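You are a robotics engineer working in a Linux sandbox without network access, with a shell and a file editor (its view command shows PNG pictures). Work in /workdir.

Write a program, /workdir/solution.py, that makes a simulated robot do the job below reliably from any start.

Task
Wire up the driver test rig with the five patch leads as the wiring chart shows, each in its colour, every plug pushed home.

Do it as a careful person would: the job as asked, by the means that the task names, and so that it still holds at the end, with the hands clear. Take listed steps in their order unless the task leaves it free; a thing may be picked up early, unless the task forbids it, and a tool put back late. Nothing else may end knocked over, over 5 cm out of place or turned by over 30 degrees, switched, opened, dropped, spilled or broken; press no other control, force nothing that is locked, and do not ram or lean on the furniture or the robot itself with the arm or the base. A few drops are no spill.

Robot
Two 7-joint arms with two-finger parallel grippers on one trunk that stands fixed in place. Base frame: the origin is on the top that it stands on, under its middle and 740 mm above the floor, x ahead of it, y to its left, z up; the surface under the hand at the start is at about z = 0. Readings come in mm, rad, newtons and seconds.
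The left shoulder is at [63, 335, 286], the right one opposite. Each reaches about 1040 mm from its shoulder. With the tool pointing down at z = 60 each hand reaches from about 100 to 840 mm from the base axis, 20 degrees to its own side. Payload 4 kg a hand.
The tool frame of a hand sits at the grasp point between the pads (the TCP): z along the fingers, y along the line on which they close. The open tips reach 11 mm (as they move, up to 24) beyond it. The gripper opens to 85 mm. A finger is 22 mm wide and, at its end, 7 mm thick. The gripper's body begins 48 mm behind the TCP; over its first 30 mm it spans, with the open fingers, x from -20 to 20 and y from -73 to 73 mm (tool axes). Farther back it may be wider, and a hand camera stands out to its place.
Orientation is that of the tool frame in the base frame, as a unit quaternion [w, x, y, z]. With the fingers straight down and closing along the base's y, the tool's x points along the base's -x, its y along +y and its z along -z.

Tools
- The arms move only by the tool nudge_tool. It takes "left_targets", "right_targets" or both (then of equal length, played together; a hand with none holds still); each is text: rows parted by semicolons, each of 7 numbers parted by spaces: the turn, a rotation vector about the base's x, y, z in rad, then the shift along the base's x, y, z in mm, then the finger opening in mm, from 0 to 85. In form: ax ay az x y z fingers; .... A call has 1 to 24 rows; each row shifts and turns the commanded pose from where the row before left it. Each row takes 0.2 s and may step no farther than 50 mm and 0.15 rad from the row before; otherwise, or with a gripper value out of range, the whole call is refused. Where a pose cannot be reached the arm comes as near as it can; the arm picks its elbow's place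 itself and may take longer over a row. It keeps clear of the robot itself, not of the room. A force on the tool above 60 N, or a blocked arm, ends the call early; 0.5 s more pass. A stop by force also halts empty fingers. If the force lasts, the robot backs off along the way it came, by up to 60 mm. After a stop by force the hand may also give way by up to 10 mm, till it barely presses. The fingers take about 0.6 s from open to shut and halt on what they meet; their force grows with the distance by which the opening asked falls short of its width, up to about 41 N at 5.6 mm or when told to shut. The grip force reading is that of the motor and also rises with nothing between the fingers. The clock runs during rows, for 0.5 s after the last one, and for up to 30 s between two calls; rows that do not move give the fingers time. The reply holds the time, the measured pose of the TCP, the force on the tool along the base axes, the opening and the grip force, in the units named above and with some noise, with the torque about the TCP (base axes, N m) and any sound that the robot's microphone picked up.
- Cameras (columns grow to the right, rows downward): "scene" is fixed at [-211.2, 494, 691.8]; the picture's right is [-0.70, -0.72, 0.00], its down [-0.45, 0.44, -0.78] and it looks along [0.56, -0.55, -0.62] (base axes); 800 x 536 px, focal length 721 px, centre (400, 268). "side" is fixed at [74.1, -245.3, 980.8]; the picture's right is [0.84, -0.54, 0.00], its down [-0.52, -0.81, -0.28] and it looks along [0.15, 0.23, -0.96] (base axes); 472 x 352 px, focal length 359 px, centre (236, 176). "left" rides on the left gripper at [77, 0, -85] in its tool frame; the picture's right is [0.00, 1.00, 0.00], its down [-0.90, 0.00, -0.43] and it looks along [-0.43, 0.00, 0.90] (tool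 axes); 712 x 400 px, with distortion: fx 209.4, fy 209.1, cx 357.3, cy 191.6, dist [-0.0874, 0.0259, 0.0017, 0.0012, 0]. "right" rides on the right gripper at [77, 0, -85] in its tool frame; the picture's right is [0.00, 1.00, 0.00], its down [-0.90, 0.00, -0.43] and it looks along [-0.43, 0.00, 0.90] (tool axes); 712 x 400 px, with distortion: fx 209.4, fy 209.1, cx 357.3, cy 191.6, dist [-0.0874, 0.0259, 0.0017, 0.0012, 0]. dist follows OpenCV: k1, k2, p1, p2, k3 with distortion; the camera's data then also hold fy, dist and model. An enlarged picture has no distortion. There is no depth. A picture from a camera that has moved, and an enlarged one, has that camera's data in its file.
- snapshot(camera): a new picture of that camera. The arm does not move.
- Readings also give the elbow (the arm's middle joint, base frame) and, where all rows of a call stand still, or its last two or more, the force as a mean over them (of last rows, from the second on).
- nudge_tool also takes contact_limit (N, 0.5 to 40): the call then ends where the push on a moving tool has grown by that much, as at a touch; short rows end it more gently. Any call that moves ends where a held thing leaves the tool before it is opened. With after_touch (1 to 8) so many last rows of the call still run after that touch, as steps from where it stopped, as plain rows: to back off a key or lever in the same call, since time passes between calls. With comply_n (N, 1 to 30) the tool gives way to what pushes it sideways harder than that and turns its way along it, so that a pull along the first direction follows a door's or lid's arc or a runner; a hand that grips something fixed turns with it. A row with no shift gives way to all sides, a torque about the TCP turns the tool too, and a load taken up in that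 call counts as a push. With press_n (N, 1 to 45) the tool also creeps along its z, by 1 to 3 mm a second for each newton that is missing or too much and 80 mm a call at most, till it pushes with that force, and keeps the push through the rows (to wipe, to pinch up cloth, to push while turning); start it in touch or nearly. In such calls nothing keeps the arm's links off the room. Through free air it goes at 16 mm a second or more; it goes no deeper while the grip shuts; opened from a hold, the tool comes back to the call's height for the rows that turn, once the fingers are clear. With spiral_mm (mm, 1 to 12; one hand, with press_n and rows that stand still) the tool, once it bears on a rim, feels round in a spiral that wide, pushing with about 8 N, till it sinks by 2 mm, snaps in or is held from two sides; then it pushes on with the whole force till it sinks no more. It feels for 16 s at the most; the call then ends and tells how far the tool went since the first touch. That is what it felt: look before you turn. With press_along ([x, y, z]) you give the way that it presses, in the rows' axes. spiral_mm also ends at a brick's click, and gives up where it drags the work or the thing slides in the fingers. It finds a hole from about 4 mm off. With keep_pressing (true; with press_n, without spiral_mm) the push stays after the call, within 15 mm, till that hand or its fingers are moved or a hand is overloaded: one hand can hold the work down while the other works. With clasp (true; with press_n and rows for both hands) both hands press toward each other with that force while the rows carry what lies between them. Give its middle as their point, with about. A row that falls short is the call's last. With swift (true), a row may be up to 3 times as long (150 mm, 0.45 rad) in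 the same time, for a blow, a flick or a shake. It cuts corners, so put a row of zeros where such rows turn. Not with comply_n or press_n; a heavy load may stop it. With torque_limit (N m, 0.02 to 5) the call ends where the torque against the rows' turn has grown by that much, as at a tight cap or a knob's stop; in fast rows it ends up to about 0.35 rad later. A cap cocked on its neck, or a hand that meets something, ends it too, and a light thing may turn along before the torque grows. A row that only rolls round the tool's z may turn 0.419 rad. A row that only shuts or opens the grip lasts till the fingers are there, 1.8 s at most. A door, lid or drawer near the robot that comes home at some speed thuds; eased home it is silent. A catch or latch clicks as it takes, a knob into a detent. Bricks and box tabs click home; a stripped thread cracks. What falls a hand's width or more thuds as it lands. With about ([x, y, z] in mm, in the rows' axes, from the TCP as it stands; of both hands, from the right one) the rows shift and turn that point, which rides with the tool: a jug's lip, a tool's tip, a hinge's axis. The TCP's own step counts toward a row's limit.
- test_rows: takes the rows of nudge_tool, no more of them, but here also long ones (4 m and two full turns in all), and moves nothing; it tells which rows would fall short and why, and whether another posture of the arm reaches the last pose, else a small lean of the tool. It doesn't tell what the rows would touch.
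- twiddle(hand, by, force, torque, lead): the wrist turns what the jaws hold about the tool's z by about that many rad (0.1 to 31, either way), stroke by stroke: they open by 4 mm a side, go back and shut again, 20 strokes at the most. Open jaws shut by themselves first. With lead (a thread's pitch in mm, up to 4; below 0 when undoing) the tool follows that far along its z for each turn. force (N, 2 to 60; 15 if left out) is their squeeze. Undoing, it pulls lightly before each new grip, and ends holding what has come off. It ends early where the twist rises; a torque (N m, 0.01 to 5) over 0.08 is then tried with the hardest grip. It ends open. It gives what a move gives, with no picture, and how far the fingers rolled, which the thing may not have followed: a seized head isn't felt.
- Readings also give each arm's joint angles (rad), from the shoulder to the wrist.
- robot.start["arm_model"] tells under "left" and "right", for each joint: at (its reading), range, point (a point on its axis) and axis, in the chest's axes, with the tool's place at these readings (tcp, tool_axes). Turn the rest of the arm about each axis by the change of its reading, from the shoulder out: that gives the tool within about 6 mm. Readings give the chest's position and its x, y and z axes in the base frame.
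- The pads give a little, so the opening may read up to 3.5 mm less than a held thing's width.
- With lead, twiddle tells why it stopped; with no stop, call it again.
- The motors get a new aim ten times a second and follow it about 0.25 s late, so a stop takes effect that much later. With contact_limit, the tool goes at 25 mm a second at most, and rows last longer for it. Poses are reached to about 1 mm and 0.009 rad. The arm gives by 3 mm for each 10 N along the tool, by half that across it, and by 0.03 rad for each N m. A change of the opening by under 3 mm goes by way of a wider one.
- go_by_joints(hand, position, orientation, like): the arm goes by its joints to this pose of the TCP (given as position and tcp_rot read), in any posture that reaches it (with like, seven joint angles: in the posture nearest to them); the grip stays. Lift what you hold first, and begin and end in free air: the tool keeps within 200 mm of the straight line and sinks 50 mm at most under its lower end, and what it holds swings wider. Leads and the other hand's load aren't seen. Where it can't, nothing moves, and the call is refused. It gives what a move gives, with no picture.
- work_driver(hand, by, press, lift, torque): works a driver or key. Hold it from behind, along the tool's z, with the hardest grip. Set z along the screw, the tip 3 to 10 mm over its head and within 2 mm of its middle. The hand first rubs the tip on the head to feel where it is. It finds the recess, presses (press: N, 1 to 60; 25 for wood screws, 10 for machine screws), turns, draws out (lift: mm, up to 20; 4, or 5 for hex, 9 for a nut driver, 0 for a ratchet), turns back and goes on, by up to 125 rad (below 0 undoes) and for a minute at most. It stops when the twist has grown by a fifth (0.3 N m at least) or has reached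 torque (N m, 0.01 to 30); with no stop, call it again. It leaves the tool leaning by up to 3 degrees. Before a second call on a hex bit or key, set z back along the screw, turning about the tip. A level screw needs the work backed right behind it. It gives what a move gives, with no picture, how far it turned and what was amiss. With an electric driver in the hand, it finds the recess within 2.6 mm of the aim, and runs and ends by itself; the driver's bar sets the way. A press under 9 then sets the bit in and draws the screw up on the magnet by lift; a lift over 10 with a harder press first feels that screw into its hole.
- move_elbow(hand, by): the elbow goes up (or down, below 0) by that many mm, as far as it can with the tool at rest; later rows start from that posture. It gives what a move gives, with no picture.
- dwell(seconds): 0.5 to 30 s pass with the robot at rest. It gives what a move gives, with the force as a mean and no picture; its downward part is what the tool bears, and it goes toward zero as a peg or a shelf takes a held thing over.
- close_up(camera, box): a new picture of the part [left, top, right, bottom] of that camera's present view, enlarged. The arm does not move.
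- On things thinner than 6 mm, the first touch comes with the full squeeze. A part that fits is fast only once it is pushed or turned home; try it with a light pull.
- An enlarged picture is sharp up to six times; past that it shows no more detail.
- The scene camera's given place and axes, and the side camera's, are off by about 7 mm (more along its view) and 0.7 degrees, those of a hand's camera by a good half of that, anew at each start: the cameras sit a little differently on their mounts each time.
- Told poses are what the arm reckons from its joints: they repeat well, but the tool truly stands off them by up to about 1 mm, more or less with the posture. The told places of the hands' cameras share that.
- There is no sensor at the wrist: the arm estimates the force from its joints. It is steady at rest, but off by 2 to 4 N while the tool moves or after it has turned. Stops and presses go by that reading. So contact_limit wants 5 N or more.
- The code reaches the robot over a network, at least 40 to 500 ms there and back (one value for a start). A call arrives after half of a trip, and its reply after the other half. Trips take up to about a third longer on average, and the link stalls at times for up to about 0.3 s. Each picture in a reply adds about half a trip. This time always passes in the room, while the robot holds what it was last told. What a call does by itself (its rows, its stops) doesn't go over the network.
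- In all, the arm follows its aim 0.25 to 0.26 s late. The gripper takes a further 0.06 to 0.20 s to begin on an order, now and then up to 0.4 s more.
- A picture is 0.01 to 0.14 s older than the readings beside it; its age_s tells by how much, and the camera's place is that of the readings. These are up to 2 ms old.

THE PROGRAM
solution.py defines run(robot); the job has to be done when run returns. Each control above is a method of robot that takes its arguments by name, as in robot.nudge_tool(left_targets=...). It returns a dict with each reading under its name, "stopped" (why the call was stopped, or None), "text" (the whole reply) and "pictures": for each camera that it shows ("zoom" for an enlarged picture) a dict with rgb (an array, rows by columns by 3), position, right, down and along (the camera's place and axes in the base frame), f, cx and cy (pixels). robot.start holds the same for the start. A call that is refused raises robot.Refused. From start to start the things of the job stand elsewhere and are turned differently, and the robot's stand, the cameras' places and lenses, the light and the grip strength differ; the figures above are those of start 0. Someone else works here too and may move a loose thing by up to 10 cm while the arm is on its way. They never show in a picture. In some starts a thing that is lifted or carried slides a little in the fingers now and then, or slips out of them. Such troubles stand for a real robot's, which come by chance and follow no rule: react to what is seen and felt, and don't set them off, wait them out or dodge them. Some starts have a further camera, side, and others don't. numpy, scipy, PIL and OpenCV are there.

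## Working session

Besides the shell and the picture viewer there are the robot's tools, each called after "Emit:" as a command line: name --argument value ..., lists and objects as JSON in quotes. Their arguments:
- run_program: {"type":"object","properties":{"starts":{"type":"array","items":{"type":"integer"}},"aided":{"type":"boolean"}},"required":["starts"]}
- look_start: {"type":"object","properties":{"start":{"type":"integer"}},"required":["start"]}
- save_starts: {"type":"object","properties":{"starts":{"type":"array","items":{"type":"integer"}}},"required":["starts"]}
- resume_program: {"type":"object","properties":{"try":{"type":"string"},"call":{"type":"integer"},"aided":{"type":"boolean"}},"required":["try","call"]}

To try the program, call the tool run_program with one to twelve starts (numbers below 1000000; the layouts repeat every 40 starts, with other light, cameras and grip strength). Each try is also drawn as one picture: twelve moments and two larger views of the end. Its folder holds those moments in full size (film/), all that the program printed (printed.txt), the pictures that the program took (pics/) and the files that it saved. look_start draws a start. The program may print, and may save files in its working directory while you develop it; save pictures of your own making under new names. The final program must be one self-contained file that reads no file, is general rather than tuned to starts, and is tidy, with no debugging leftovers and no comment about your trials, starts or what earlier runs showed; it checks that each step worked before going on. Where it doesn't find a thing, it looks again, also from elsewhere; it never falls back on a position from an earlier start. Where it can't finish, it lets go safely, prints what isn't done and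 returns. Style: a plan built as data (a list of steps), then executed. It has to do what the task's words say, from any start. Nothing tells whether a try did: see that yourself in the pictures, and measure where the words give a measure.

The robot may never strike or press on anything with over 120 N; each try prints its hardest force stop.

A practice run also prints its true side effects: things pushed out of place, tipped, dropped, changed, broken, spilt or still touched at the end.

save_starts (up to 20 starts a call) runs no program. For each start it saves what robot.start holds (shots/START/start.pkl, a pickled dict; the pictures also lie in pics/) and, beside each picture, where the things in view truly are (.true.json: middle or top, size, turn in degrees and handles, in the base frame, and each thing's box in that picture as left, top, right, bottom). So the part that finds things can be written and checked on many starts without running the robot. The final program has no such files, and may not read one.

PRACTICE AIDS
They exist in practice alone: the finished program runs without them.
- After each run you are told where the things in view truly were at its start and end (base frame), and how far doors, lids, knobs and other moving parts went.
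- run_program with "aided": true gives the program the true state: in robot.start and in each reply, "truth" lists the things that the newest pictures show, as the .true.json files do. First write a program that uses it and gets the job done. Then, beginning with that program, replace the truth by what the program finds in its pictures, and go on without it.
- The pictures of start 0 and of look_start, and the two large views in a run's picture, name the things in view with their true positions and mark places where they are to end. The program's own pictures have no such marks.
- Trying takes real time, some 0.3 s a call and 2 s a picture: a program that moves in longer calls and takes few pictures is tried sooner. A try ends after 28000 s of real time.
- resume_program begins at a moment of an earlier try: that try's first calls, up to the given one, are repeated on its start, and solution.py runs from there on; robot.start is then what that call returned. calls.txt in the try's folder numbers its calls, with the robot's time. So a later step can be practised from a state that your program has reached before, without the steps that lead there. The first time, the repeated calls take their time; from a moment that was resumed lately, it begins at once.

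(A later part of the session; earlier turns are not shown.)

Emit:
run_program --starts '[1,6,8,14,18,22,24,30,32,36]' --aided true

```text
start 1: the program ran to its end; ended at 60 s after 37 calls; force stops 0; side effects: none; picture: runs/007_start1/film.png
truly, at the start (base frame, mm): red patch lead middle [146.0, -4.0, 2.0]; red banana plug middle [133.0, 110.0, 6.0], turned -4.0 degrees; red banana plug middle [175.0, 107.0, 6.0], turned -4.0 degrees; yellow patch lead middle [176.0, -127.0, 3.0]; yellow banana plug middle [159.0, -14.0, 6.0], turned -9.0 degrees; yellow banana plug middle [204.0, -15.0, 6.0], turned -3.0 degrees; black patch lead middle [283.0, -485.0, 2.0]; black banana plug middle [332.0, -381.0, 6.0], turned -36.0 degrees; black banana plug middle [366.0, -406.0, 6.0], turned -36.0 degrees; blue patch lead middle [342.0, -43.0, 2.0]; blue banana plug middle [320.0, 41.0, 6.0], turned 18.0 degrees; blue banana plug middle [360.0, 54.0, 6.0], turned 18.0 degrees; green patch lead middle [303.0, -207.0, 2.0]; green banana plug middle [338.0, -98.0, 6.0], turned -29.0 degrees; green banana plug middle [374.0, -117.0, 6.0], turned -28.0 degrees; wiring chart middle [649.0, -110.0, 133.0], turned -90.0 degrees
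truly, at the end (base frame, mm): red patch lead middle [146.0, -4.0, 2.0]; red banana plug middle [133.0, 110.0, 6.0], turned -4.0 degrees; red banana plug middle [175.0, 107.0, 6.0], turned -4.0 degrees; yellow patch lead middle [176.0, -127.0, 3.0]; yellow banana plug middle [159.0, -14.0, 6.0], turned -9.0 degrees; yellow banana plug middle [204.0, -15.0, 6.0], turned -3.0 degrees; black patch lead middle [283.0, -485.0, 2.0]; black banana plug middle [332.0, -381.0, 6.0], turned -36.0 degrees; black banana plug middle [366.0, -406.0, 6.0], turned -36.0 degrees; blue patch lead middle [342.0, -43.0, 2.0]; blue banana plug middle [320.0, 41.0, 6.0], turned 18.0 degrees; blue banana plug middle [360.0, 54.0, 6.0], turned 18.0 degrees; green patch lead middle [303.0, -207.0, 2.0]; green banana plug middle [338.0, -98.0, 6.0], turned -29.0 degrees; green banana plug middle [374.0, -117.0, 6.0], turned -28.0 degrees; wiring chart middle [649.0, -110.0, 133.0], turned -90.0 degrees
r 8.3 [ 420. -370.  320.  180.    0.    0.] [ 0.1  0.  -0.1] [-0.1  0.1 -0.   1.7  0.   1.3  0.1] [ 116. -344.  703.] None
l 11.0 [275.  30. 310.   0.  -3.   0.] [-0.6 -0.5  0.6] [ 0.8  0.2 -0.1  1.6 -0.   1.3  2.2] [114. 278. 700.] None
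l 14.1 [351.  44. 130.   0.  25.   0.] [0.  0.1 0.5] [1.3 0.4 0.4 2.2 0.6 0.4 1.6] [103. 172. 673.] None
l 17.4 [ 351. -216.  130.    0.   25.    0.] [ 0.   0.2 -0.4] [1.4 0.8 0.2 1.3 0.4 0.9 1.7] [127.  32. 576.] None
l 20.2 [ 396. -110.  230.    0.   20.    0.] [-1.   0.8  0.1] [1.2 0.5 0.1 1.5 0.3 1.  1.9] [149. 141. 651.] None
l 22.9 [ 426. -110.  250.    0.   40.    0.] [0.2 0.5 0.4] [1.4 0.5 0.3 1.6 0.7 0.8 1.6] [ 99. 126. 652.] None
l 26.0 [336. -86. 150.   0.   0.   0.] [-0.3 -0.3  0.4] [ 0.9  0.6 -0.1  1.6  0.   1.   2.1] [203. 141. 633.] None
l 29.1 [163.  11. 125.  81.   0.   0.] [0.5 0.2 0. ] [ 1.5  0.3  0.3  2.1 -0.2  0.7  0.6] [ 76. 187. 681.] None
l 31.5 [312.  65. 125. 108.   0.   0.] [ 0.5  0.6 -0.8] [ 1.1  0.4  0.5  2.1 -0.3  0.7  0.7] [137. 175. 669.] None
l 34.5 [350. -76. 125.  61.   0.   0.] [-0.  -0.2 -0.9] [ 1.1  0.6  0.2  1.6 -0.2  0.9  1.3] [182. 111. 623.] None
l 36.4 [336. -86. 200.  45.   0.   0.] [ 0.4  0.4 -0.4] [ 1.1  0.5  0.1  1.5 -0.1  1.1  1.4] [169. 143. 646.] None
l 40.8 [440. 400. 310.  90.   0.   0.] [0.3 0.2 0.7] [-0.2  0.2  0.   1.6 -0.   1.3  1.8] [141. 351. 698.] None
r 46.2 [ 336. -216.  250.  360.    0.    0.] [-1.3  0.   1.1] [-0.   0.1 -0.4  2.   0.   1.1  2.7] [  82. -336.  706.] None
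r 49.1 [ 351. -170.  130.  360.   25.    0.] [-1.1  0.4  1. ] [ 0.6  0.2 -0.2  2.5  1.3  0.4  1.2] [ 144. -282.  695.] None
r 52.7 [351. -26. 130. 360.  25.   0.] [-0.9 -0.4  1.5] [ 0.8  0.4 -0.4  2.1  1.   0.7  1.2] [ 190. -208.  667.] None
r 56.4 [ 396. -110.  230.  360.   20.    0.] [-1.  -0.2  0.9] [ 0.1  0.2 -0.8  2.   0.6  0.8  1.9] [ 151. -333.  697.] None
r 59.4 [ 426. -110.  250.  360.   40.    0.] [-0.6  0.5  0.8] [ 0.4  0.2 -0.6  2.2  1.1  0.7  1.3] [ 120. -314.  702.] None

start 6: the program ran to its end; ended at 60 s after 37 calls; force stops 0; side effects: none; picture: runs/007_start6/film.png
truly, at the start (base frame, mm): red patch lead middle [166.0, 77.0, 2.0]; red banana plug middle [96.0, 170.0, 6.0], turned 8.0 degrees; red banana plug middle [138.0, 176.0, 6.0], turned 8.0 degrees; yellow patch lead middle [154.0, -101.0, 2.0]; yellow banana plug middle [164.0, 13.0, 6.0], turned -15.0 degrees; yellow banana plug middle [204.0, 2.0, 6.0], turned -15.0 degrees; black patch lead middle [205.0, -329.0, 2.0]; black banana plug middle [153.0, -226.0, 6.0], turned 16.0 degrees; black banana plug middle [194.0, -215.0, 6.0], turned 16.0 degrees; blue patch lead middle [255.0, 53.0, 2.0]; blue banana plug middle [268.0, 168.0, 6.0], turned -22.0 degrees; blue banana plug middle [307.0, 153.0, 6.0], turned -22.0 degrees; green patch lead middle [267.0, -170.0, 2.0]; green banana plug middle [269.0, -56.0, 6.0], turned -11.0 degrees; green banana plug middle [310.0, -64.0, 6.0], turned -11.0 degrees; wiring chart middle [599.0, -60.0, 133.0], turned -90.0 degrees
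truly, at the end (base frame, mm): red patch lead middle [166.0, 77.0, 2.0]; red banana plug middle [96.0, 170.0, 6.0], turned 8.0 degrees; red banana plug middle [138.0, 176.0, 6.0], turned 8.0 degrees; yellow patch lead middle [154.0, -101.0, 2.0]; yellow banana plug middle [164.0, 13.0, 6.0], turned -15.0 degrees; yellow banana plug middle [204.0, 2.0, 6.0], turned -15.0 degrees; black patch lead middle [205.0, -329.0, 2.0]; black banana plug middle [153.0, -226.0, 6.0], turned 16.0 degrees; black banana plug middle [194.0, -215.0, 6.0], turned 16.0 degrees; blue patch lead middle [255.0, 53.0, 2.0]; blue banana plug middle [268.0, 168.0, 6.0], turned -22.0 degrees; blue banana plug middle [307.0, 153.0, 6.0], turned -22.0 degrees; green patch lead middle [267.0, -170.0, 2.0]; green banana plug middle [269.0, -56.0, 6.0], turned -11.0 degrees; green banana plug middle [310.0, -64.0, 6.0], turned -11.0 degrees; wiring chart middle [599.0, -60.0, 133.0], turned -90.0 degrees
r 7.5 [ 420. -370.  320.  180.    0.    0.] [-0.3  0.  -0.2] [-0.1  0.1 -0.   1.7  0.   1.3  0.1] [ 115. -343.  703.] None
l 10.0 [275.  30. 310.   0.  -3.   0.] [-0.5  0.1 -0.2] [ 0.9  0.2 -0.   1.7 -0.   1.3  2.2] [112. 277. 700.] None
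l 13.1 [301.  94. 130.   0.  25.   0.] [-0.4 -0.6 -0.1] [1.5 0.3 0.4 2.4 0.8 0.4 1.3] [ 76. 207. 688.] None
l 16.0 [ 301. -166.  130.    0.   25.    0.] [ 0.1  0.2 -0.4] [1.5 0.7 0.2 1.6 0.4 0.8 1.5] [ 95.  63. 610.] None
l 18.8 [346. -60. 230.   0.  20.   0.] [0.  0.8 0.3] [1.2 0.4 0.1 1.7 0.4 0.9 1.8] [120. 187. 677.] None
l 21.2 [376. -60. 250.   0.  40.   0.] [-0.7  0.7 -0.2] [1.5 0.4 0.3 1.8 0.8 0.8 1.4] [ 78. 171. 675.] None
l 24.1 [286. -36. 150.   0.   0.   0.] [-0.2 -0.1  0.7] [ 1.   0.5 -0.1  1.8  0.   0.9  2.1] [171. 177. 662.] None
l 27.0 [170.  37. 125.  75.   0.   0.] [-1.2 -0.   0.7] [ 1.4  0.3  0.2  2.2 -0.1  0.6  0.8] [ 87. 207. 687.] None
l 29.3 [316. 176. 125.  68.   0.   0.] [-0.6  0.2  0.5] [ 0.8  0.3  0.3  2.2 -0.2  0.6  1.6] [148. 250. 690.] None
l 32.3 [274. -31. 125.  79.   0.   0.] [0.2 0.7 0.5] [ 1.3  0.5  0.3  1.9 -0.2  0.8  0.9] [127. 139. 655.] None
l 35.4 [286. -36. 200.  45.   0.   0.] [-0.4  0.   0.4] [ 1.1  0.4  0.2  1.7 -0.1  1.   1.4] [133. 184. 674.] None
l 39.9 [440. 400. 310.  90.   0.   0.] [ 0.  -0.2  0.3] [-0.2  0.2 -0.   1.6 -0.   1.3  1.8] [140. 351. 698.] None
r 45.3 [ 286. -166.  250.  360.    0.    0.] [0.3 1.3 0.7] [ 0.2  0.  -0.5  2.   0.   1.1  2.5] [  68. -335.  707.] None
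r 51.1 [ 301. -166.  130.  360.   25.    0.] [0.5 0.4 0.3] [-0.   0.6 -1.4  2.5  1.4  1.   0.8] [ 280. -347.  645.] None
r 54.0 [301.  24. 130. 360.  25.   0.] [0.5 0.5 0.7] [ 0.5  0.8 -1.1  2.   1.3  1.2  0.8] [ 319. -190.  586.] None
r 56.6 [346. -60. 230. 360.  20.   0.] [-0.1  0.9  1. ] [-0.   0.6 -1.5  2.   1.   1.3  1.3] [ 290. -348.  638.] None
r 59.0 [376. -60. 250. 360.  40.   0.] [0.7 0.6 1.3] [ 0.2  0.5 -1.3  2.1  1.3  1.3  1. ] [ 245. -312.  664.] None

start 8: the program ran to its end; ended at 55 s after 37 calls; force stops 0; side effects: none; picture: runs/007_start8/film.png
truly, at the start (base frame, mm): red patch lead middle [82.0, 107.0, 2.0]; red banana plug middle [99.0, 220.0, 6.0], turned -19.0 degrees; red banana plug middle [139.0, 206.0, 6.0], turned -19.0 degrees; yellow patch lead middle [220.0, -161.0, 2.0]; yellow banana plug middle [145.0, -75.0, 6.0], turned 30.0 degrees; yellow banana plug middle [182.0, -54.0, 6.0], turned 30.0 degrees; black patch lead middle [263.0, -377.0, 2.0]; black banana plug middle [183.0, -295.0, 6.0], turned 34.0 degrees; black banana plug middle [218.0, -272.0, 6.0], turned 34.0 degrees; blue patch lead middle [270.0, -47.0, 2.0]; blue banana plug middle [258.0, 58.0, 6.0], turned -32.0 degrees; blue banana plug middle [294.0, 36.0, 6.0], turned -32.0 degrees; green patch lead middle [255.0, -228.0, 3.0]; green banana plug middle [237.0, -113.0, 6.0], turned -7.0 degrees; green banana plug middle [278.0, -118.0, 6.0], turned -7.0 degrees; wiring chart middle [599.0, -60.0, 133.0], turned -90.0 degrees
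truly, at the end (base frame, mm): red patch lead middle [82.0, 107.0, 2.0]; red banana plug middle [99.0, 220.0, 6.0], turned -19.0 degrees; red banana plug middle [139.0, 206.0, 6.0], turned -19.0 degrees; yellow patch lead middle [220.0, -161.0, 2.0]; yellow banana plug middle [145.0, -75.0, 6.0], turned 30.0 degrees; yellow banana plug middle [182.0, -54.0, 6.0], turned 30.0 degrees; black patch lead middle [263.0, -377.0, 2.0]; black banana plug middle [183.0, -295.0, 6.0], turned 34.0 degrees; black banana plug middle [218.0, -272.0, 6.0], turned 34.0 degrees; blue patch lead middle [270.0, -47.0, 2.0]; blue banana plug middle [258.0, 58.0, 6.0], turned -32.0 degrees; blue banana plug middle [294.0, 36.0, 6.0], turned -32.0 degrees; green patch lead middle [255.0, -228.0, 3.0]; green banana plug middle [237.0, -113.0, 6.0], turned -7.0 degrees; green banana plug middle [278.0, -118.0, 6.0], turned -7.0 degrees; wiring chart middle [599.0, -60.0, 133.0], turned -90.0 degrees
r 7.3 [ 420. -370.  320.  180.    0.    0.] [ 0.  -0.4  0.8] [-0.2  0.1 -0.1  1.7  0.   1.3  0.1] [ 114. -345.  703.] None
l 9.8 [275.  30. 310.   0.  -3.   0.] [0.  0.2 0.4] [ 0.8  0.2 -0.1  1.7 -0.   1.3  2.2] [112. 278. 700.] None
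l 12.4 [301.  94. 130.   0.  25.   0.] [-0.1 -0.7  0.1] [1.5 0.3 0.4 2.4 0.8 0.4 1.4] [ 76. 208. 688.] None
l 15.1 [ 301. -166.  130.    0.   25.    0.] [ 0.2 -0.6  0.1] [1.4 0.7 0.2 1.6 0.4 0.8 1.5] [ 98.  64. 610.] None
l 17.5 [346. -60. 230.   0.  20.   0.] [-0.3  1.1 -0.3] [1.2 0.4 0.1 1.7 0.3 0.9 1.8] [118. 185. 677.] None
l 19.7 [376. -60. 250.   0.  40.   0.] [-0.8 -0.1  0. ] [1.5 0.4 0.3 1.8 0.8 0.8 1.4] [ 79. 173. 676.] None
l 22.1 [286. -36. 150.   0.   0.   0.] [0.  0.1 0.9] [ 1.   0.5 -0.   1.8  0.   0.9  2.1] [166. 175. 662.] None
l 26.0 [132. -53. 125. 120.   0.   0.] [ 0.4 -0.6 -0.8] [ 1.7  0.5  0.5  2.  -0.3  0.8 -0. ] [ 35. 140. 661.] None
l 28.6 [271.  79. 125.  58.   0.   0.] [-0.4  0.3 -0.8] [ 1.   0.3  0.2  2.2 -0.1  0.7  1.4] [133. 213. 683.] None
l 30.6 [240. -88. 125.  83.   0.   0.] [-0.  -0.  -0.9] [ 1.4  0.6  0.3  1.8 -0.2  0.9  0.7] [109. 109. 641.] None
l 32.7 [286. -36. 200.  45.   0.   0.] [ 0.1 -0.7 -0.9] [ 1.2  0.4  0.2  1.7 -0.1  1.   1.4] [131. 182. 673.] None
l 37.1 [440. 400. 310.  90.   0.   0.] [0.2 0.2 0.1] [-0.2  0.2 -0.1  1.6  0.   1.3  1.7] [139. 354. 698.] None
r 42.4 [ 286. -166.  250.  360.    0.    0.] [0.4 0.4 0.9] [ 0.1  0.  -0.5  2.   0.   1.1  2.5] [  65. -335.  707.] None
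r 47.9 [ 301. -166.  130.  360.   25.    0.] [0.1 1.5 0.7] [-0.   0.6 -1.4  2.5  1.4  1.   0.7] [ 281. -346.  644.] None
r 50.5 [301.  24. 130. 360.  25.   0.] [0.6 1.  0.5] [ 0.5  0.8 -1.1  2.   1.3  1.2  0.8] [ 317. -190.  588.] None
r 52.7 [346. -60. 230. 360.  20.   0.] [0.7 0.7 1.6] [-0.   0.6 -1.5  2.   1.   1.3  1.3] [ 293. -349.  636.] None
r 54.7 [376. -60. 250. 360.  40.   0.] [-0.1  0.7  1.2] [ 0.2  0.5 -1.3  2.1  1.3  1.3  1. ] [ 244. -312.  664.] None

start 14: the program ran to its end; ended at 56 s after 35 calls; force stops 0; side effects: none; picture: runs/007_start14/film.png
truly, at the start (base frame, mm): red patch lead middle [218.0, 266.0, 2.0]; red banana plug middle [170.0, 370.0, 6.0], turned 14.0 degrees; red banana plug middle [211.0, 381.0, 6.0], turned 14.0 degrees; yellow patch lead middle [182.0, 96.0, 2.0]; yellow banana plug middle [124.0, 195.0, 6.0], turned 20.0 degrees; yellow banana plug middle [164.0, 209.0, 6.0], turned 20.0 degrees; black patch lead middle [298.0, -184.0, 2.0]; black banana plug middle [282.0, -70.0, 6.0], turned -3.0 degrees; black banana plug middle [324.0, -72.0, 6.0], turned -3.0 degrees; blue patch lead middle [298.0, 186.0, 2.0]; blue banana plug middle [261.0, 294.0, 6.0], turned 8.0 degrees; blue banana plug middle [303.0, 300.0, 6.0], turned 8.0 degrees; green patch lead middle [246.0, -88.0, 2.0]; green banana plug middle [234.0, 26.0, 6.0], turned -5.0 degrees; green banana plug middle [276.0, 23.0, 6.0], turned -4.0 degrees; wiring chart middle [599.0, 90.0, 133.0], turned -90.0 degrees
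truly, at the end (base frame, mm): red patch lead middle [218.0, 266.0, 2.0]; red banana plug middle [170.0, 370.0, 6.0], turned 14.0 degrees; red banana plug middle [211.0, 381.0, 6.0], turned 14.0 degrees; yellow patch lead middle [182.0, 96.0, 2.0]; yellow banana plug middle [124.0, 195.0, 6.0], turned 20.0 degrees; yellow banana plug middle [164.0, 209.0, 6.0], turned 20.0 degrees; black patch lead middle [298.0, -184.0, 2.0]; black banana plug middle [282.0, -70.0, 6.0], turned -3.0 degrees; black banana plug middle [324.0, -72.0, 6.0], turned -3.0 degrees; blue patch lead middle [298.0, 186.0, 2.0]; blue banana plug middle [261.0, 294.0, 6.0], turned 8.0 degrees; blue banana plug middle [303.0, 300.0, 6.0], turned 8.0 degrees; green patch lead middle [246.0, -88.0, 2.0]; green banana plug middle [234.0, 26.0, 6.0], turned -5.0 degrees; green banana plug middle [276.0, 23.0, 6.0], turned -4.0 degrees; wiring chart middle [599.0, 90.0, 133.0], turned -90.0 degrees
r 7.3 [ 420. -370.  320.  180.    0.    0.] [ 0.3 -0.6  0.2] [-0.1  0.1 -0.   1.7  0.   1.3  0.1] [ 117. -344.  703.] None
l 12.7 [275.  30. 310.   0.  -3.   0.] [ 0.3 -0.3  0.3] [ 0.8  0.2 -0.1  1.6 -0.   1.3  2.2] [115. 276. 699.] None
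l 19.3 [301. 170. 130.   0.  25.   0.] [ 0.8 -1.3  1. ] [-0.   0.7 -1.5  2.5  1.4  1.2  0.7] [319. 354. 617.] None
l 22.0 [301. -16. 130.   0.  25.   0.] [-0.7  0.  -1.2] [ 0.5  0.9 -1.2  2.   1.3  1.3  0.8] [341. 193. 567.] None
l 24.4 [346.  90. 230.   0.  20.   0.] [-0.6  0.  -0.1] [-0.2  0.7 -1.7  2.1  1.1  1.4  1.2] [318. 382. 614.] None
l 26.7 [376.  90. 250.   0.  40.   0.] [-0.6  0.1 -0.1] [ 0.   0.5 -1.5  2.2  1.3  1.3  1. ] [266. 341. 653.] None
l 29.4 [286. 114. 150.   0.   0.   0.] [-0.8 -0.7  0.1] [-0.2  0.9 -1.6  2.1  1.   1.3  1.3] [380. 401. 549.] None
l 32.3 [283. -45. 125.  87.   0.   0.] [-0.2 -0.7 -0.4] [ 0.4  0.8 -1.1  1.8  0.8  1.1 -0.1] [337. 224. 584.] None
l 34.3 [236.  51. 125.  85.   0.   0.] [ 0.1 -0.4  0. ] [ 0.2  0.6 -1.1  2.1  0.8  0.9 -0.2] [300. 289. 629.] None
l 36.4 [286. 114. 200.  45.   0.   0.] [ 0.2 -0.8 -0.1] [-0.3  0.7 -1.6  2.   0.8  1.2  0.7] [315. 410. 611.] None
l 41.3 [440. 400. 310.  90.   0.   0.] [0.6 0.1 0.3] [-0.2  0.2 -0.1  1.6  0.   1.3  1.7] [139. 355. 698.] None
r 46.7 [286. -16. 250. 360.   0.   0.] [0.1 0.6 0.9] [ 0.4  0.3 -0.8  1.7  0.3  1.2  1.9] [ 191. -289.  684.] None
r 48.4 [301. -16. 130. 360.  25.   0.] [ 1.1 -0.4  0.4] [ 1.1  0.4 -0.2  2.2  0.9  0.6  1.1] [ 147. -189.  673.] None
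r 51.2 [301. 174. 130. 360.  25.   0.] [0.2 0.1 0.7] [ 1.2  0.7 -0.3  1.5  0.8  1.   1.3] [173. -76. 602.] None
r 53.6 [346.  90. 230. 360.  20.   0.] [ 0.4 -0.1  0.8] [ 0.9  0.5 -0.4  1.6  0.6  1.1  1.6] [ 185. -188.  662.] None
r 55.8 [376.  90. 250. 360.  40.   0.] [0.8 0.5 0.8] [ 1.1  0.5 -0.3  1.7  1.   1.   1.3] [ 148. -169.  664.] None

start 18: the program ran to its end; ended at 47 s after 35 calls; force stops 0; side effects: none; picture: runs/007_start18/film.png
truly, at the start (base frame, mm): red patch lead middle [165.0, 89.0, 2.0]; red banana plug middle [96.0, 180.0, 6.0], turned 27.0 degrees; red banana plug middle [133.0, 199.0, 6.0], turned 27.0 degrees; yellow patch lead middle [270.0, -125.0, 4.0]; yellow banana plug middle [224.0, -18.0, 6.0], turned 14.0 degrees; yellow banana plug middle [264.0, -12.0, 6.0], turned 11.0 degrees; black patch lead middle [358.0, -488.0, 2.0]; black banana plug middle [319.0, -381.0, 6.0], turned 9.0 degrees; black banana plug middle [361.0, -374.0, 6.0], turned 9.0 degrees; blue patch lead middle [314.0, -86.0, 2.0]; blue banana plug middle [338.0, 26.0, 6.0], turned -17.0 degrees; blue banana plug middle [375.0, 11.0, 6.0], turned -22.0 degrees; green patch lead middle [335.0, -308.0, 2.0]; green banana plug middle [322.0, -205.0, 6.0], turned -1.0 degrees; green banana plug middle [364.0, -206.0, 6.0], turned -1.0 degrees; wiring chart middle [649.0, -110.0, 133.0], turned -90.0 degrees
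truly, at the end (base frame, mm): red patch lead middle [165.0, 89.0, 2.0]; red banana plug middle [96.0, 180.0, 6.0], turned 27.0 degrees; red banana plug middle [133.0, 199.0, 6.0], turned 27.0 degrees; yellow patch lead middle [270.0, -125.0, 4.0]; yellow banana plug middle [224.0, -18.0, 6.0], turned 14.0 degrees; yellow banana plug middle [264.0, -12.0, 6.0], turned 11.0 degrees; black patch lead middle [358.0, -488.0, 2.0]; black banana plug middle [319.0, -381.0, 6.0], turned 9.0 degrees; black banana plug middle [361.0, -374.0, 6.0], turned 9.0 degrees; blue patch lead middle [314.0, -86.0, 2.0]; blue banana plug middle [338.0, 26.0, 6.0], turned -17.0 degrees; blue banana plug middle [375.0, 11.0, 6.0], turned -22.0 degrees; green patch lead middle [335.0, -308.0, 2.0]; green banana plug middle [322.0, -205.0, 6.0], turned -1.0 degrees; green banana plug middle [364.0, -206.0, 6.0], turned -1.0 degrees; wiring chart middle [649.0, -110.0, 133.0], turned -90.0 degrees
r 8.4 [ 420. -370.  320.  180.    0.    0.] [ 0.  -0.2  0.3] [-0.1  0.1 -0.   1.7 -0.   1.3  0.1] [ 116. -343.  703.] None
l 11.4 [275.  30. 310.   0.  -3.   0.] [-0.8 -0.2 -0.2] [ 0.8  0.2 -0.1  1.7 -0.   1.3  2.2] [114. 278. 700.] None
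l 13.6 [351.  44. 130.   0.  25.   0.] [0.1 0.  0.6] [1.3 0.4 0.4 2.2 0.6 0.4 1.6] [103. 171. 673.] None
l 16.2 [ 351. -216.  130.    0.   25.    0.] [-0.4  0.1 -0.8] [1.4 0.8 0.2 1.3 0.4 0.9 1.7] [126.  32. 576.] None
l 18.3 [ 396. -110.  230.    0.   20.    0.] [-0.1  1.   0.6] [1.2 0.5 0.1 1.5 0.3 1.  1.9] [150. 141. 651.] None
l 20.2 [ 426. -110.  250.    0.   40.    0.] [-0.1  0.1 -0.1] [1.4 0.5 0.3 1.6 0.7 0.8 1.6] [ 96. 124. 651.] None
l 22.5 [336. -86. 150.   0.   0.   0.] [-0.2  0.8  0.2] [ 0.9  0.6 -0.1  1.6  0.   1.   2.1] [203. 141. 633.] None
l 25.8 [218.   6. 125. 104.   0.   0.] [-0.7  0.5  0.7] [ 1.4  0.4  0.4  2.1 -0.2  0.7  0.5] [ 89. 169. 674.] None
l 27.5 [345.  50. 125.  73.   0.   0.] [-0.7  0.5  0.3] [ 0.8  0.5  0.   1.9 -0.   0.8  1.1] [192. 201. 664.] None
l 29.1 [336. -86. 200.  45.   0.   0.] [-1.  -0.2  1.1] [ 0.9  0.5 -0.1  1.5  0.1  1.1  1.3] [196. 162. 647.] None
l 32.9 [440. 400. 310.  90.   0.   0.] [-0.3  0.4 -0.2] [-0.2  0.2 -0.   1.6  0.   1.3  1.8] [138. 352. 699.] None
r 38.2 [ 336. -216.  250.  360.    0.    0.] [-1.2  0.2  0.6] [ 0.   0.1 -0.4  2.   0.   1.1  2.7] [  83. -336.  706.] None
r 40.8 [ 351. -170.  130.  360.   25.    0.] [-1.1 -0.3  1. ] [ 0.6  0.2 -0.2  2.5  1.2  0.4  1.2] [ 143. -282.  696.] None
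r 42.9 [351. -26. 130. 360.  25.   0.] [-1.8  0.2  0.7] [ 0.8  0.4 -0.4  2.1  1.   0.7  1.2] [ 190. -207.  667.] None
r 44.8 [ 396. -110.  230.  360.   20.    0.] [-1.2  0.1  1.4] [ 0.   0.2 -0.8  2.   0.6  0.8  1.9] [ 150. -333.  697.] None
r 46.6 [ 426. -110.  250.  360.   40.    0.] [-1.1 -0.1  0.9] [ 0.4  0.2 -0.6  2.2  1.1  0.7  1.3] [ 120. -314.  702.] None

start 22: the program ran to its end; ended at 46 s after 35 calls; force stops 0; side effects: none; picture: runs/007_start22/film.png
truly, at the start (base frame, mm): red patch lead middle [144.0, 161.0, 2.0]; red banana plug middle [122.0, 273.0, 6.0], turned 0.0 degrees; red banana plug middle [164.0, 273.0, 6.0], turned 0.0 degrees; yellow patch lead middle [182.0, -10.0, 2.0]; yellow banana plug middle [193.0, 99.0, 6.0], turned -20.0 degrees; yellow banana plug middle [212.0, 100.0, 6.0], turned -6.0 degrees; black patch lead middle [211.0, -257.0, 2.0]; black banana plug middle [233.0, -145.0, 6.0], turned -22.0 degrees; black banana plug middle [272.0, -160.0, 6.0], turned -22.0 degrees; blue patch lead middle [306.0, 85.0, 2.0]; blue banana plug middle [281.0, 197.0, 6.0], turned 2.0 degrees; blue banana plug middle [323.0, 198.0, 6.0], turned 2.0 degrees; green patch lead middle [361.0, -125.0, 2.0]; green banana plug middle [348.0, -12.0, 6.0], turned -4.0 degrees; green banana plug middle [390.0, -14.0, 6.0], turned -4.0 degrees; wiring chart middle [642.0, 23.0, 133.0], turned -91.0 degrees
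truly, at the end (base frame, mm): red patch lead middle [144.0, 161.0, 2.0]; red banana plug middle [122.0, 273.0, 6.0], turned 0.0 degrees; red banana plug middle [164.0, 273.0, 6.0], turned 0.0 degrees; yellow patch lead middle [182.0, -10.0, 2.0]; yellow banana plug middle [193.0, 99.0, 6.0], turned -20.0 degrees; yellow banana plug middle [212.0, 100.0, 6.0], turned -6.0 degrees; black patch lead middle [211.0, -257.0, 2.0]; black banana plug middle [233.0, -145.0, 6.0], turned -22.0 degrees; black banana plug middle [272.0, -160.0, 6.0], turned -22.0 degrees; blue patch lead middle [306.0, 85.0, 2.0]; blue banana plug middle [281.0, 197.0, 6.0], turned 2.0 degrees; blue banana plug middle [323.0, 198.0, 6.0], turned 2.0 degrees; green patch lead middle [361.0, -125.0, 2.0]; green banana plug middle [348.0, -12.0, 6.0], turned -4.0 degrees; green banana plug middle [390.0, -14.0, 6.0], turned -4.0 degrees; wiring chart middle [642.0, 23.0, 133.0], turned -91.0 degrees
r 7.4 [ 420. -370.  320.  180.    0.    0.] [-0.3 -0.3  0.1] [-0.2  0.1 -0.1  1.7  0.   1.3  0.1] [ 116. -346.  703.] None
l 11.4 [275.  30. 310.   0.  -3.   0.] [-0.2  0.1 -0.2] [ 0.9  0.2 -0.1  1.7 -0.   1.3  2.2] [113. 276. 700.] None
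l 14.0 [344. 170. 130.   0.  25.   0.] [-0.4  0.  -0.1] [1.3 0.2 0.6 2.5 1.  0.2 1.5] [ 94. 234. 694.] None
l 16.9 [344. -83. 130.   0.  25.   0.] [ 0.2 -0.2  0.3] [1.3 0.6 0.2 1.8 0.5 0.7 1.5] [118. 110. 640.] None
l 19.4 [389.  23. 230.   0.  20.   0.] [ 0.  -0.8 -1.1] [1.  0.3 0.1 1.9 0.3 0.8 2. ] [125. 233. 690.] None
l 20.9 [419.  23. 250.   0.  40.   0.] [ 0.2 -0.7  0.5] [1.4 0.3 0.4 2.  0.8 0.7 1.5] [ 85. 220. 691.] None
l 22.8 [329.  47. 150.   0.   0.   0.] [ 0.5 -0.9  0.4] [ 0.7  0.4 -0.1  1.9  0.   0.8  2.3] [183. 224. 674.] None
l 25.3 [ 242. -122.  125.   68.    0.    0.] [-0.1 -1.4 -0.4] [ 1.3  0.6  0.2  1.6 -0.1  0.9  0.9] [128.  95. 628.] None
l 26.9 [350.  13. 125.  86.   0.   0.] [ 0.4 -0.7 -1. ] [ 1.   0.5  0.3  1.8 -0.2  0.8  1. ] [173. 154. 651.] None
l 28.8 [329.  47. 200.  45.   0.   0.] [ 0.2 -1.1  0. ] [ 0.9  0.3  0.1  1.9 -0.1  1.   1.6] [143. 230. 686.] None
l 32.5 [440. 400. 310.  90.   0.   0.] [ 0.   0.4 -0.4] [-0.2  0.2 -0.   1.6  0.   1.3  1.7] [140. 352. 698.] None
r 37.7 [329. -83. 250. 360.   0.   0.] [-0.9  1.1  1.1] [ 0.2  0.3 -0.7  1.8  0.2  1.1  2.2] [ 168. -317.  692.] None
r 39.5 [344. -83. 130. 360.  25.   0.] [-1.3  0.7  0.7] [ 0.9  0.3 -0.1  2.3  1.   0.5  1.2] [ 150. -227.  684.] None
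r 42.2 [344. 107. 130. 360.  25.   0.] [-0.5 -0.3  1.9] [ 1.   0.6 -0.3  1.7  0.8  0.8  1.3] [ 187. -121.  628.] None
r 44.6 [389.  23. 230. 360.  20.   0.] [-0.5  0.   1. ] [ 0.7  0.4 -0.4  1.7  0.6  0.9  1.8] [ 183. -233.  676.] None
r 46.2 [419.  23. 250. 360.  40.   0.] [-1.   0.4  1.3] [ 1.   0.4 -0.2  1.9  1.   0.9  1.3] [ 147. -214.  681.] None

start 24: the program ran to its end; ended at 55 s after 39 calls; force stops 0; side effects: none; picture: runs/007_start24/film.png
truly, at the start (base frame, mm): red patch lead middle [385.0, 206.0, 2.0]; red banana plug middle [331.0, 307.0, 6.0], turned 18.0 degrees; red banana plug middle [371.0, 319.0, 6.0], turned 18.0 degrees; yellow patch lead middle [226.0, -94.0, 2.0]; yellow banana plug middle [154.0, -22.0, 6.0], turned 33.0 degrees; yellow banana plug middle [189.0, 1.0, 6.0], turned 33.0 degrees; black patch lead middle [215.0, -271.0, 2.0]; black banana plug middle [228.0, -157.0, 6.0], turned -17.0 degrees; black banana plug middle [268.0, -170.0, 6.0], turned -17.0 degrees; blue patch lead middle [294.0, 80.0, 2.0]; blue banana plug middle [295.0, 195.0, 6.0], turned -11.0 degrees; blue banana plug middle [336.0, 186.0, 6.0], turned -11.0 degrees; green patch lead middle [267.0, -188.0, 3.0]; green banana plug middle [306.0, -80.0, 6.0], turned -30.0 degrees; green banana plug middle [342.0, -101.0, 6.0], turned -30.0 degrees; wiring chart middle [649.0, -10.0, 133.0], turned -90.0 degrees
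truly, at the end (base frame, mm): red patch lead middle [385.0, 206.0, 2.0]; red banana plug middle [331.0, 307.0, 6.0], turned 18.0 degrees; red banana plug middle [371.0, 319.0, 6.0], turned 18.0 degrees; yellow patch lead middle [226.0, -94.0, 2.0]; yellow banana plug middle [154.0, -22.0, 6.0], turned 33.0 degrees; yellow banana plug middle [189.0, 1.0, 6.0], turned 33.0 degrees; black patch lead middle [215.0, -271.0, 2.0]; black banana plug middle [228.0, -157.0, 6.0], turned -17.0 degrees; black banana plug middle [268.0, -170.0, 6.0], turned -17.0 degrees; blue patch lead middle [294.0, 80.0, 2.0]; blue banana plug middle [295.0, 195.0, 6.0], turned -11.0 degrees; blue banana plug middle [336.0, 186.0, 6.0], turned -11.0 degrees; green patch lead middle [267.0, -188.0, 3.0]; green banana plug middle [306.0, -80.0, 6.0], turned -30.0 degrees; green banana plug middle [342.0, -101.0, 6.0], turned -30.0 degrees; wiring chart middle [649.0, -10.0, 133.0], turned -90.0 degrees
r 7.7 [ 420. -370.  320.  180.    0.    0.] [ 0.3 -0.5 -0.4] [-0.2  0.1 -0.1  1.7  0.   1.3  0.1] [ 115. -349.  703.] None
l 10.9 [275.  30. 310.   0.  -3.   0.] [-0.1  0.   0.1] [ 0.9  0.2 -0.1  1.6 -0.   1.3  2.2] [113. 276. 700.] None
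l 13.5 [351. 144. 130.   0.  25.   0.] [ 0.2  0.2 -0.5] [1.3 0.3 0.5 2.4 0.8 0.2 1.6] [ 98. 219. 690.] None
l 16.5 [ 351. -116.  130.    0.   25.    0.] [0.3 0.5 0.9] [1.4 0.6 0.2 1.7 0.4 0.7 1.6] [118.  90. 626.] None
l 19.2 [396. -10. 230.   0.  20.   0.] [ 0.  -0.1 -0.1] [1.1 0.3 0.1 1.8 0.3 0.8 2. ] [131. 208. 682.] None
l 21.0 [426. -10. 250.   0.  40.   0.] [-0.6 -0.2 -0.6] [1.4 0.3 0.4 1.9 0.8 0.7 1.5] [ 88. 193. 683.] None
l 23.2 [336.  14. 150.   0.   0.   0.] [ 0.1 -0.2 -0.3] [ 0.8  0.4  0.   1.8 -0.   0.9  2.3] [184. 197. 665.] None
l 27.2 [140.  -1. 125. 123.   0.   0.] [ 0.4  0.9 -0.9] [ 1.7  0.4  0.5  2.1 -0.3  0.7 -0. ] [ 39. 172. 675.] None
l 29.6 [ 235. -133.  125.   73.    0.    0.] [ 1.1 -0.1 -1.1] [ 1.4  0.6  0.3  1.6 -0.2  0.9  0.8] [116.  86. 624.] None
l 32.2 [341. 211. 125.  79.   0.   0.] [ 0.5  1.2 -0.6] [ 0.7  0.3  0.4  2.2 -0.2  0.6  1.6] [161. 254. 687.] None
l 35.0 [318. -58. 125.  60.   0.   0.] [ 0.7  1.7 -0.4] [ 1.1  0.6  0.2  1.7 -0.1  0.9  1.2] [166. 125. 638.] None
l 37.2 [336.  14. 200.  45.   0.   0.] [ 0.9  0.4 -0.5] [ 1.   0.4  0.2  1.8 -0.1  1.   1.6] [150. 203. 677.] None
l 41.1 [440. 400. 310.  90.   0.   0.] [ 0.1 -0.5  0.2] [-0.2  0.2 -0.   1.6  0.   1.3  1.8] [138. 352. 699.] None
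r 46.4 [ 336. -116.  250.  360.    0.    0.] [-1.5 -0.6  0.6] [ 0.1  0.2 -0.7  1.9  0.2  1.1  2.3] [ 148. -328.  697.] None
r 48.4 [ 351. -116.  130.  360.   25.    0.] [-1.1 -1.2  1.1] [ 0.8  0.3 -0.1  2.4  1.1  0.4  1.2] [ 143. -244.  689.] None
r 50.7 [351.  74. 130. 360.  25.   0.] [-1.  -1.3  0.2] [ 1.   0.6 -0.2  1.8  0.8  0.8  1.3] [ 179. -137.  640.] None
r 52.6 [396. -10. 230. 360.  20.   0.] [-1.4 -0.7  1.9] [ 0.7  0.3 -0.4  1.8  0.5  0.9  1.8] [ 168. -252.  685.] None
r 54.4 [426. -10. 250. 360.  40.   0.] [-1.1 -0.4  1. ] [ 0.9  0.3 -0.2  2.   1.   0.8  1.3] [ 139. -237.  688.] None

start 30: the program ran to its end; ended at 44 s after 37 calls; force stops 0; side effects: none; picture: runs/007_start30/film.png
truly, at the start (base frame, mm): red patch lead middle [200.0, 65.0, 2.0]; red banana plug middle [131.0, 157.0, 6.0], turned 26.0 degrees; red banana plug middle [169.0, 175.0, 6.0], turned 26.0 degrees; yellow patch lead middle [319.0, -120.0, 3.0]; yellow banana plug middle [335.0, -16.0, 6.0], turned -3.0 degrees; yellow banana plug middle [377.0, -18.0, 6.0], turned -3.0 degrees; black patch lead middle [237.0, -385.0, 2.0]; black banana plug middle [212.0, -273.0, 6.0], turned 2.0 degrees; black banana plug middle [254.0, -271.0, 6.0], turned 2.0 degrees; blue patch lead middle [353.0, -5.0, 2.0]; blue banana plug middle [362.0, 88.0, 6.0], turned 11.0 degrees; blue banana plug middle [404.0, 96.0, 6.0], turned 11.0 degrees; green patch lead middle [315.0, -239.0, 2.0]; green banana plug middle [340.0, -125.0, 6.0], turned -28.0 degrees; green banana plug middle [377.0, -145.0, 6.0], turned -28.0 degrees; wiring chart middle [649.0, -110.0, 133.0], turned -90.0 degrees
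truly, at the end (base frame, mm): red patch lead middle [200.0, 65.0, 2.0]; red banana plug middle [131.0, 157.0, 6.0], turned 26.0 degrees; red banana plug middle [169.0, 175.0, 6.0], turned 26.0 degrees; yellow patch lead middle [319.0, -120.0, 3.0]; yellow banana plug middle [335.0, -16.0, 6.0], turned -3.0 degrees; yellow banana plug middle [377.0, -18.0, 6.0], turned -3.0 degrees; black patch lead middle [237.0, -385.0, 2.0]; black banana plug middle [212.0, -273.0, 6.0], turned 2.0 degrees; black banana plug middle [254.0, -271.0, 6.0], turned 2.0 degrees; blue patch lead middle [353.0, -5.0, 2.0]; blue banana plug middle [362.0, 88.0, 6.0], turned 11.0 degrees; blue banana plug middle [404.0, 96.0, 6.0], turned 11.0 degrees; green patch lead middle [315.0, -239.0, 2.0]; green banana plug middle [340.0, -125.0, 6.0], turned -28.0 degrees; green banana plug middle [377.0, -145.0, 6.0], turned -28.0 degrees; wiring chart middle [649.0, -110.0, 133.0], turned -90.0 degrees
r 8.4 [ 420. -370.  320.  180.    0.    0.] [ 0.2 -0.1 -0.1] [-0.2  0.1 -0.   1.7  0.   1.3  0.1] [ 117. -344.  703.] None
l 11.1 [275.  30. 310.   0.  -3.   0.] [0.1 0.3 0.1] [ 0.9  0.2 -0.   1.6 -0.   1.3  2.2] [112. 275. 700.] None
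l 13.0 [351.  44. 130.   0.  25.   0.] [-0.3 -0.9  0.4] [1.4 0.4 0.4 2.2 0.6 0.4 1.6] [100. 170. 673.] None
l 15.0 [ 351. -216.  130.    0.   25.    0.] [-0.9 -0.2 -0.8] [1.4 0.8 0.2 1.3 0.4 0.9 1.7] [124.  32. 576.] None
l 16.6 [ 396. -110.  230.    0.   20.    0.] [-0.3  0.4  0.2] [1.2 0.5 0.1 1.5 0.3 1.  1.9] [149. 140. 651.] None
l 18.0 [ 426. -110.  250.    0.   40.    0.] [-0.7  0.5  0. ] [1.4 0.5 0.3 1.6 0.7 0.8 1.6] [ 98. 125. 652.] None
l 19.9 [336. -86. 150.   0.   0.   0.] [-0.6 -0.6  0.1] [ 1.   0.6 -0.   1.6  0.   1.   2.1] [201. 139. 633.] None
l 22.9 [336.   9. 125.  87.   0.   0.] [-0.9 -0.9 -0.6] [ 1.1  0.5  0.3  1.9 -0.2  0.8  1. ] [159. 149. 653.] None
l 24.1 [357. 113. 125. 101.   0.   0.] [-0.6  0.4  0.5] [ 1.   0.4  0.4  2.1 -0.3  0.7  1. ] [163. 193. 670.] None
l 26.0 [ 352. -103.  125.   62.    0.    0.] [-0.7 -1.2 -0.5] [ 1.1  0.7  0.2  1.5 -0.2  1.   1.2] [184.  95. 612.] None
l 27.3 [336. -86. 200.  45.   0.   0.] [ 0.2 -0.4  0.3] [ 1.1  0.5  0.2  1.5 -0.1  1.1  1.5] [167. 141. 646.] None
l 31.4 [440. 400. 310.  90.   0.   0.] [-0.5  0.2 -0.3] [-0.2  0.2 -0.   1.6  0.   1.3  1.7] [138. 353. 699.] None
r 36.6 [ 336. -216.  250.  360.    0.    0.] [-1.2  0.5  0.8] [-0.   0.1 -0.4  2.   0.   1.1  2.7] [  85. -336.  706.] None
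r 39.1 [ 351. -170.  130.  360.   25.    0.] [-1.2 -0.1  0.9] [ 0.6  0.2 -0.3  2.5  1.3  0.4  1.2] [ 145. -283.  695.] None
r 40.8 [351. -26. 130. 360.  25.   0.] [-1.5  0.4  0.8] [ 0.8  0.4 -0.4  2.1  1.   0.7  1.2] [ 192. -207.  666.] None
r 42.4 [ 396. -110.  230.  360.   20.    0.] [-1.4 -0.3  0.7] [ 0.1  0.2 -0.8  2.   0.6  0.8  1.9] [ 151. -333.  697.] None
r 43.8 [ 426. -110.  250.  360.   40.    0.] [-0.7 -0.1  1.4] [ 0.4  0.2 -0.6  2.2  1.1  0.7  1.3] [ 121. -314.  702.] None

start 32: the program ran to its end; ended at 56 s after 37 calls; force stops 0; side effects: none; picture: runs/007_start32/film.png
truly, at the start (base frame, mm): red patch lead middle [121.0, 103.0, 2.0]; red banana plug middle [135.0, 216.0, 6.0], turned -18.0 degrees; red banana plug middle [175.0, 203.0, 6.0], turned -18.0 degrees; yellow patch lead middle [213.0, -43.0, 2.0]; yellow banana plug middle [232.0, 71.0, 6.0], turned -20.0 degrees; yellow banana plug middle [271.0, 56.0, 6.0], turned -20.0 degrees; black patch lead middle [231.0, -252.0, 2.0]; black banana plug middle [213.0, -139.0, 6.0], turned -2.0 degrees; black banana plug middle [255.0, -140.0, 6.0], turned -2.0 degrees; blue patch lead middle [340.0, 114.0, 2.0]; blue banana plug middle [291.0, 217.0, 6.0], turned 14.0 degrees; blue banana plug middle [332.0, 228.0, 6.0], turned 14.0 degrees; green patch lead middle [377.0, -191.0, 2.0]; green banana plug middle [334.0, -85.0, 6.0], turned 11.0 degrees; green banana plug middle [375.0, -77.0, 6.0], turned 11.0 degrees; wiring chart middle [649.0, -10.0, 133.0], turned -90.0 degrees
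truly, at the end (base frame, mm): red patch lead middle [121.0, 103.0, 2.0]; red banana plug middle [135.0, 216.0, 6.0], turned -18.0 degrees; red banana plug middle [175.0, 203.0, 6.0], turned -18.0 degrees; yellow patch lead middle [213.0, -43.0, 2.0]; yellow banana plug middle [232.0, 71.0, 6.0], turned -20.0 degrees; yellow banana plug middle [271.0, 56.0, 6.0], turned -20.0 degrees; black patch lead middle [231.0, -252.0, 2.0]; black banana plug middle [213.0, -139.0, 6.0], turned -2.0 degrees; black banana plug middle [255.0, -140.0, 6.0], turned -2.0 degrees; blue patch lead middle [340.0, 114.0, 2.0]; blue banana plug middle [291.0, 217.0, 6.0], turned 14.0 degrees; blue banana plug middle [332.0, 228.0, 6.0], turned 14.0 degrees; green patch lead middle [377.0, -191.0, 2.0]; green banana plug middle [334.0, -85.0, 6.0], turned 11.0 degrees; green banana plug middle [375.0, -77.0, 6.0], turned 11.0 degrees; wiring chart middle [649.0, -10.0, 133.0], turned -90.0 degrees
r 7.7 [ 420. -370.  320.  180.    0.    0.] [-0.2 -0.1  0. ] [-0.2  0.1 -0.1  1.7  0.   1.3  0.1] [ 115. -346.  703.] None
l 10.5 [275.  30. 310.   0.  -3.   0.] [-0.3 -0.4  0. ] [ 0.9  0.2 -0.   1.7 -0.   1.3  2.2] [112. 276. 700.] None
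l 13.7 [351. 144. 130.   0.  25.   0.] [ 0.4  0.2 -0.3] [1.3 0.3 0.6 2.4 0.8 0.2 1.5] [ 97. 218. 690.] None
l 16.6 [ 351. -116.  130.    0.   25.    0.] [ 0.   0.2 -0.2] [1.4 0.6 0.2 1.7 0.4 0.7 1.6] [115.  87. 625.] None
l 19.4 [396. -10. 230.   0.  20.   0.] [-0.6  0.5  0.4] [1.1 0.3 0.1 1.8 0.3 0.8 2. ] [133. 211. 683.] None
l 21.8 [426. -10. 250.   0.  40.   0.] [0.2 0.5 0.2] [1.4 0.3 0.4 1.9 0.8 0.7 1.5] [ 89. 195. 683.] None
l 24.7 [336.  14. 150.   0.   0.   0.] [0.4 0.2 0.6] [ 0.8  0.4 -0.   1.8  0.   0.9  2.3] [184. 198. 666.] None
l 27.3 [241.  94. 125.  70.   0.   0.] [-0.4 -0.2  0.2] [ 1.1  0.3  0.3  2.3 -0.1  0.6  1.2] [113. 227. 690.] None
l 29.6 [ 214. -114.  125.   88.    0.    0.] [-0.6 -1.2 -0.4] [ 1.5  0.6  0.4  1.7 -0.2  0.9  0.6] [ 89.  93. 632.] None
l 31.5 [329. -60. 125. 101.   0.   0.] [ 0.7 -0.   0.2] [ 1.2  0.6  0.4  1.7 -0.3  0.9  0.7] [147. 103. 629.] None
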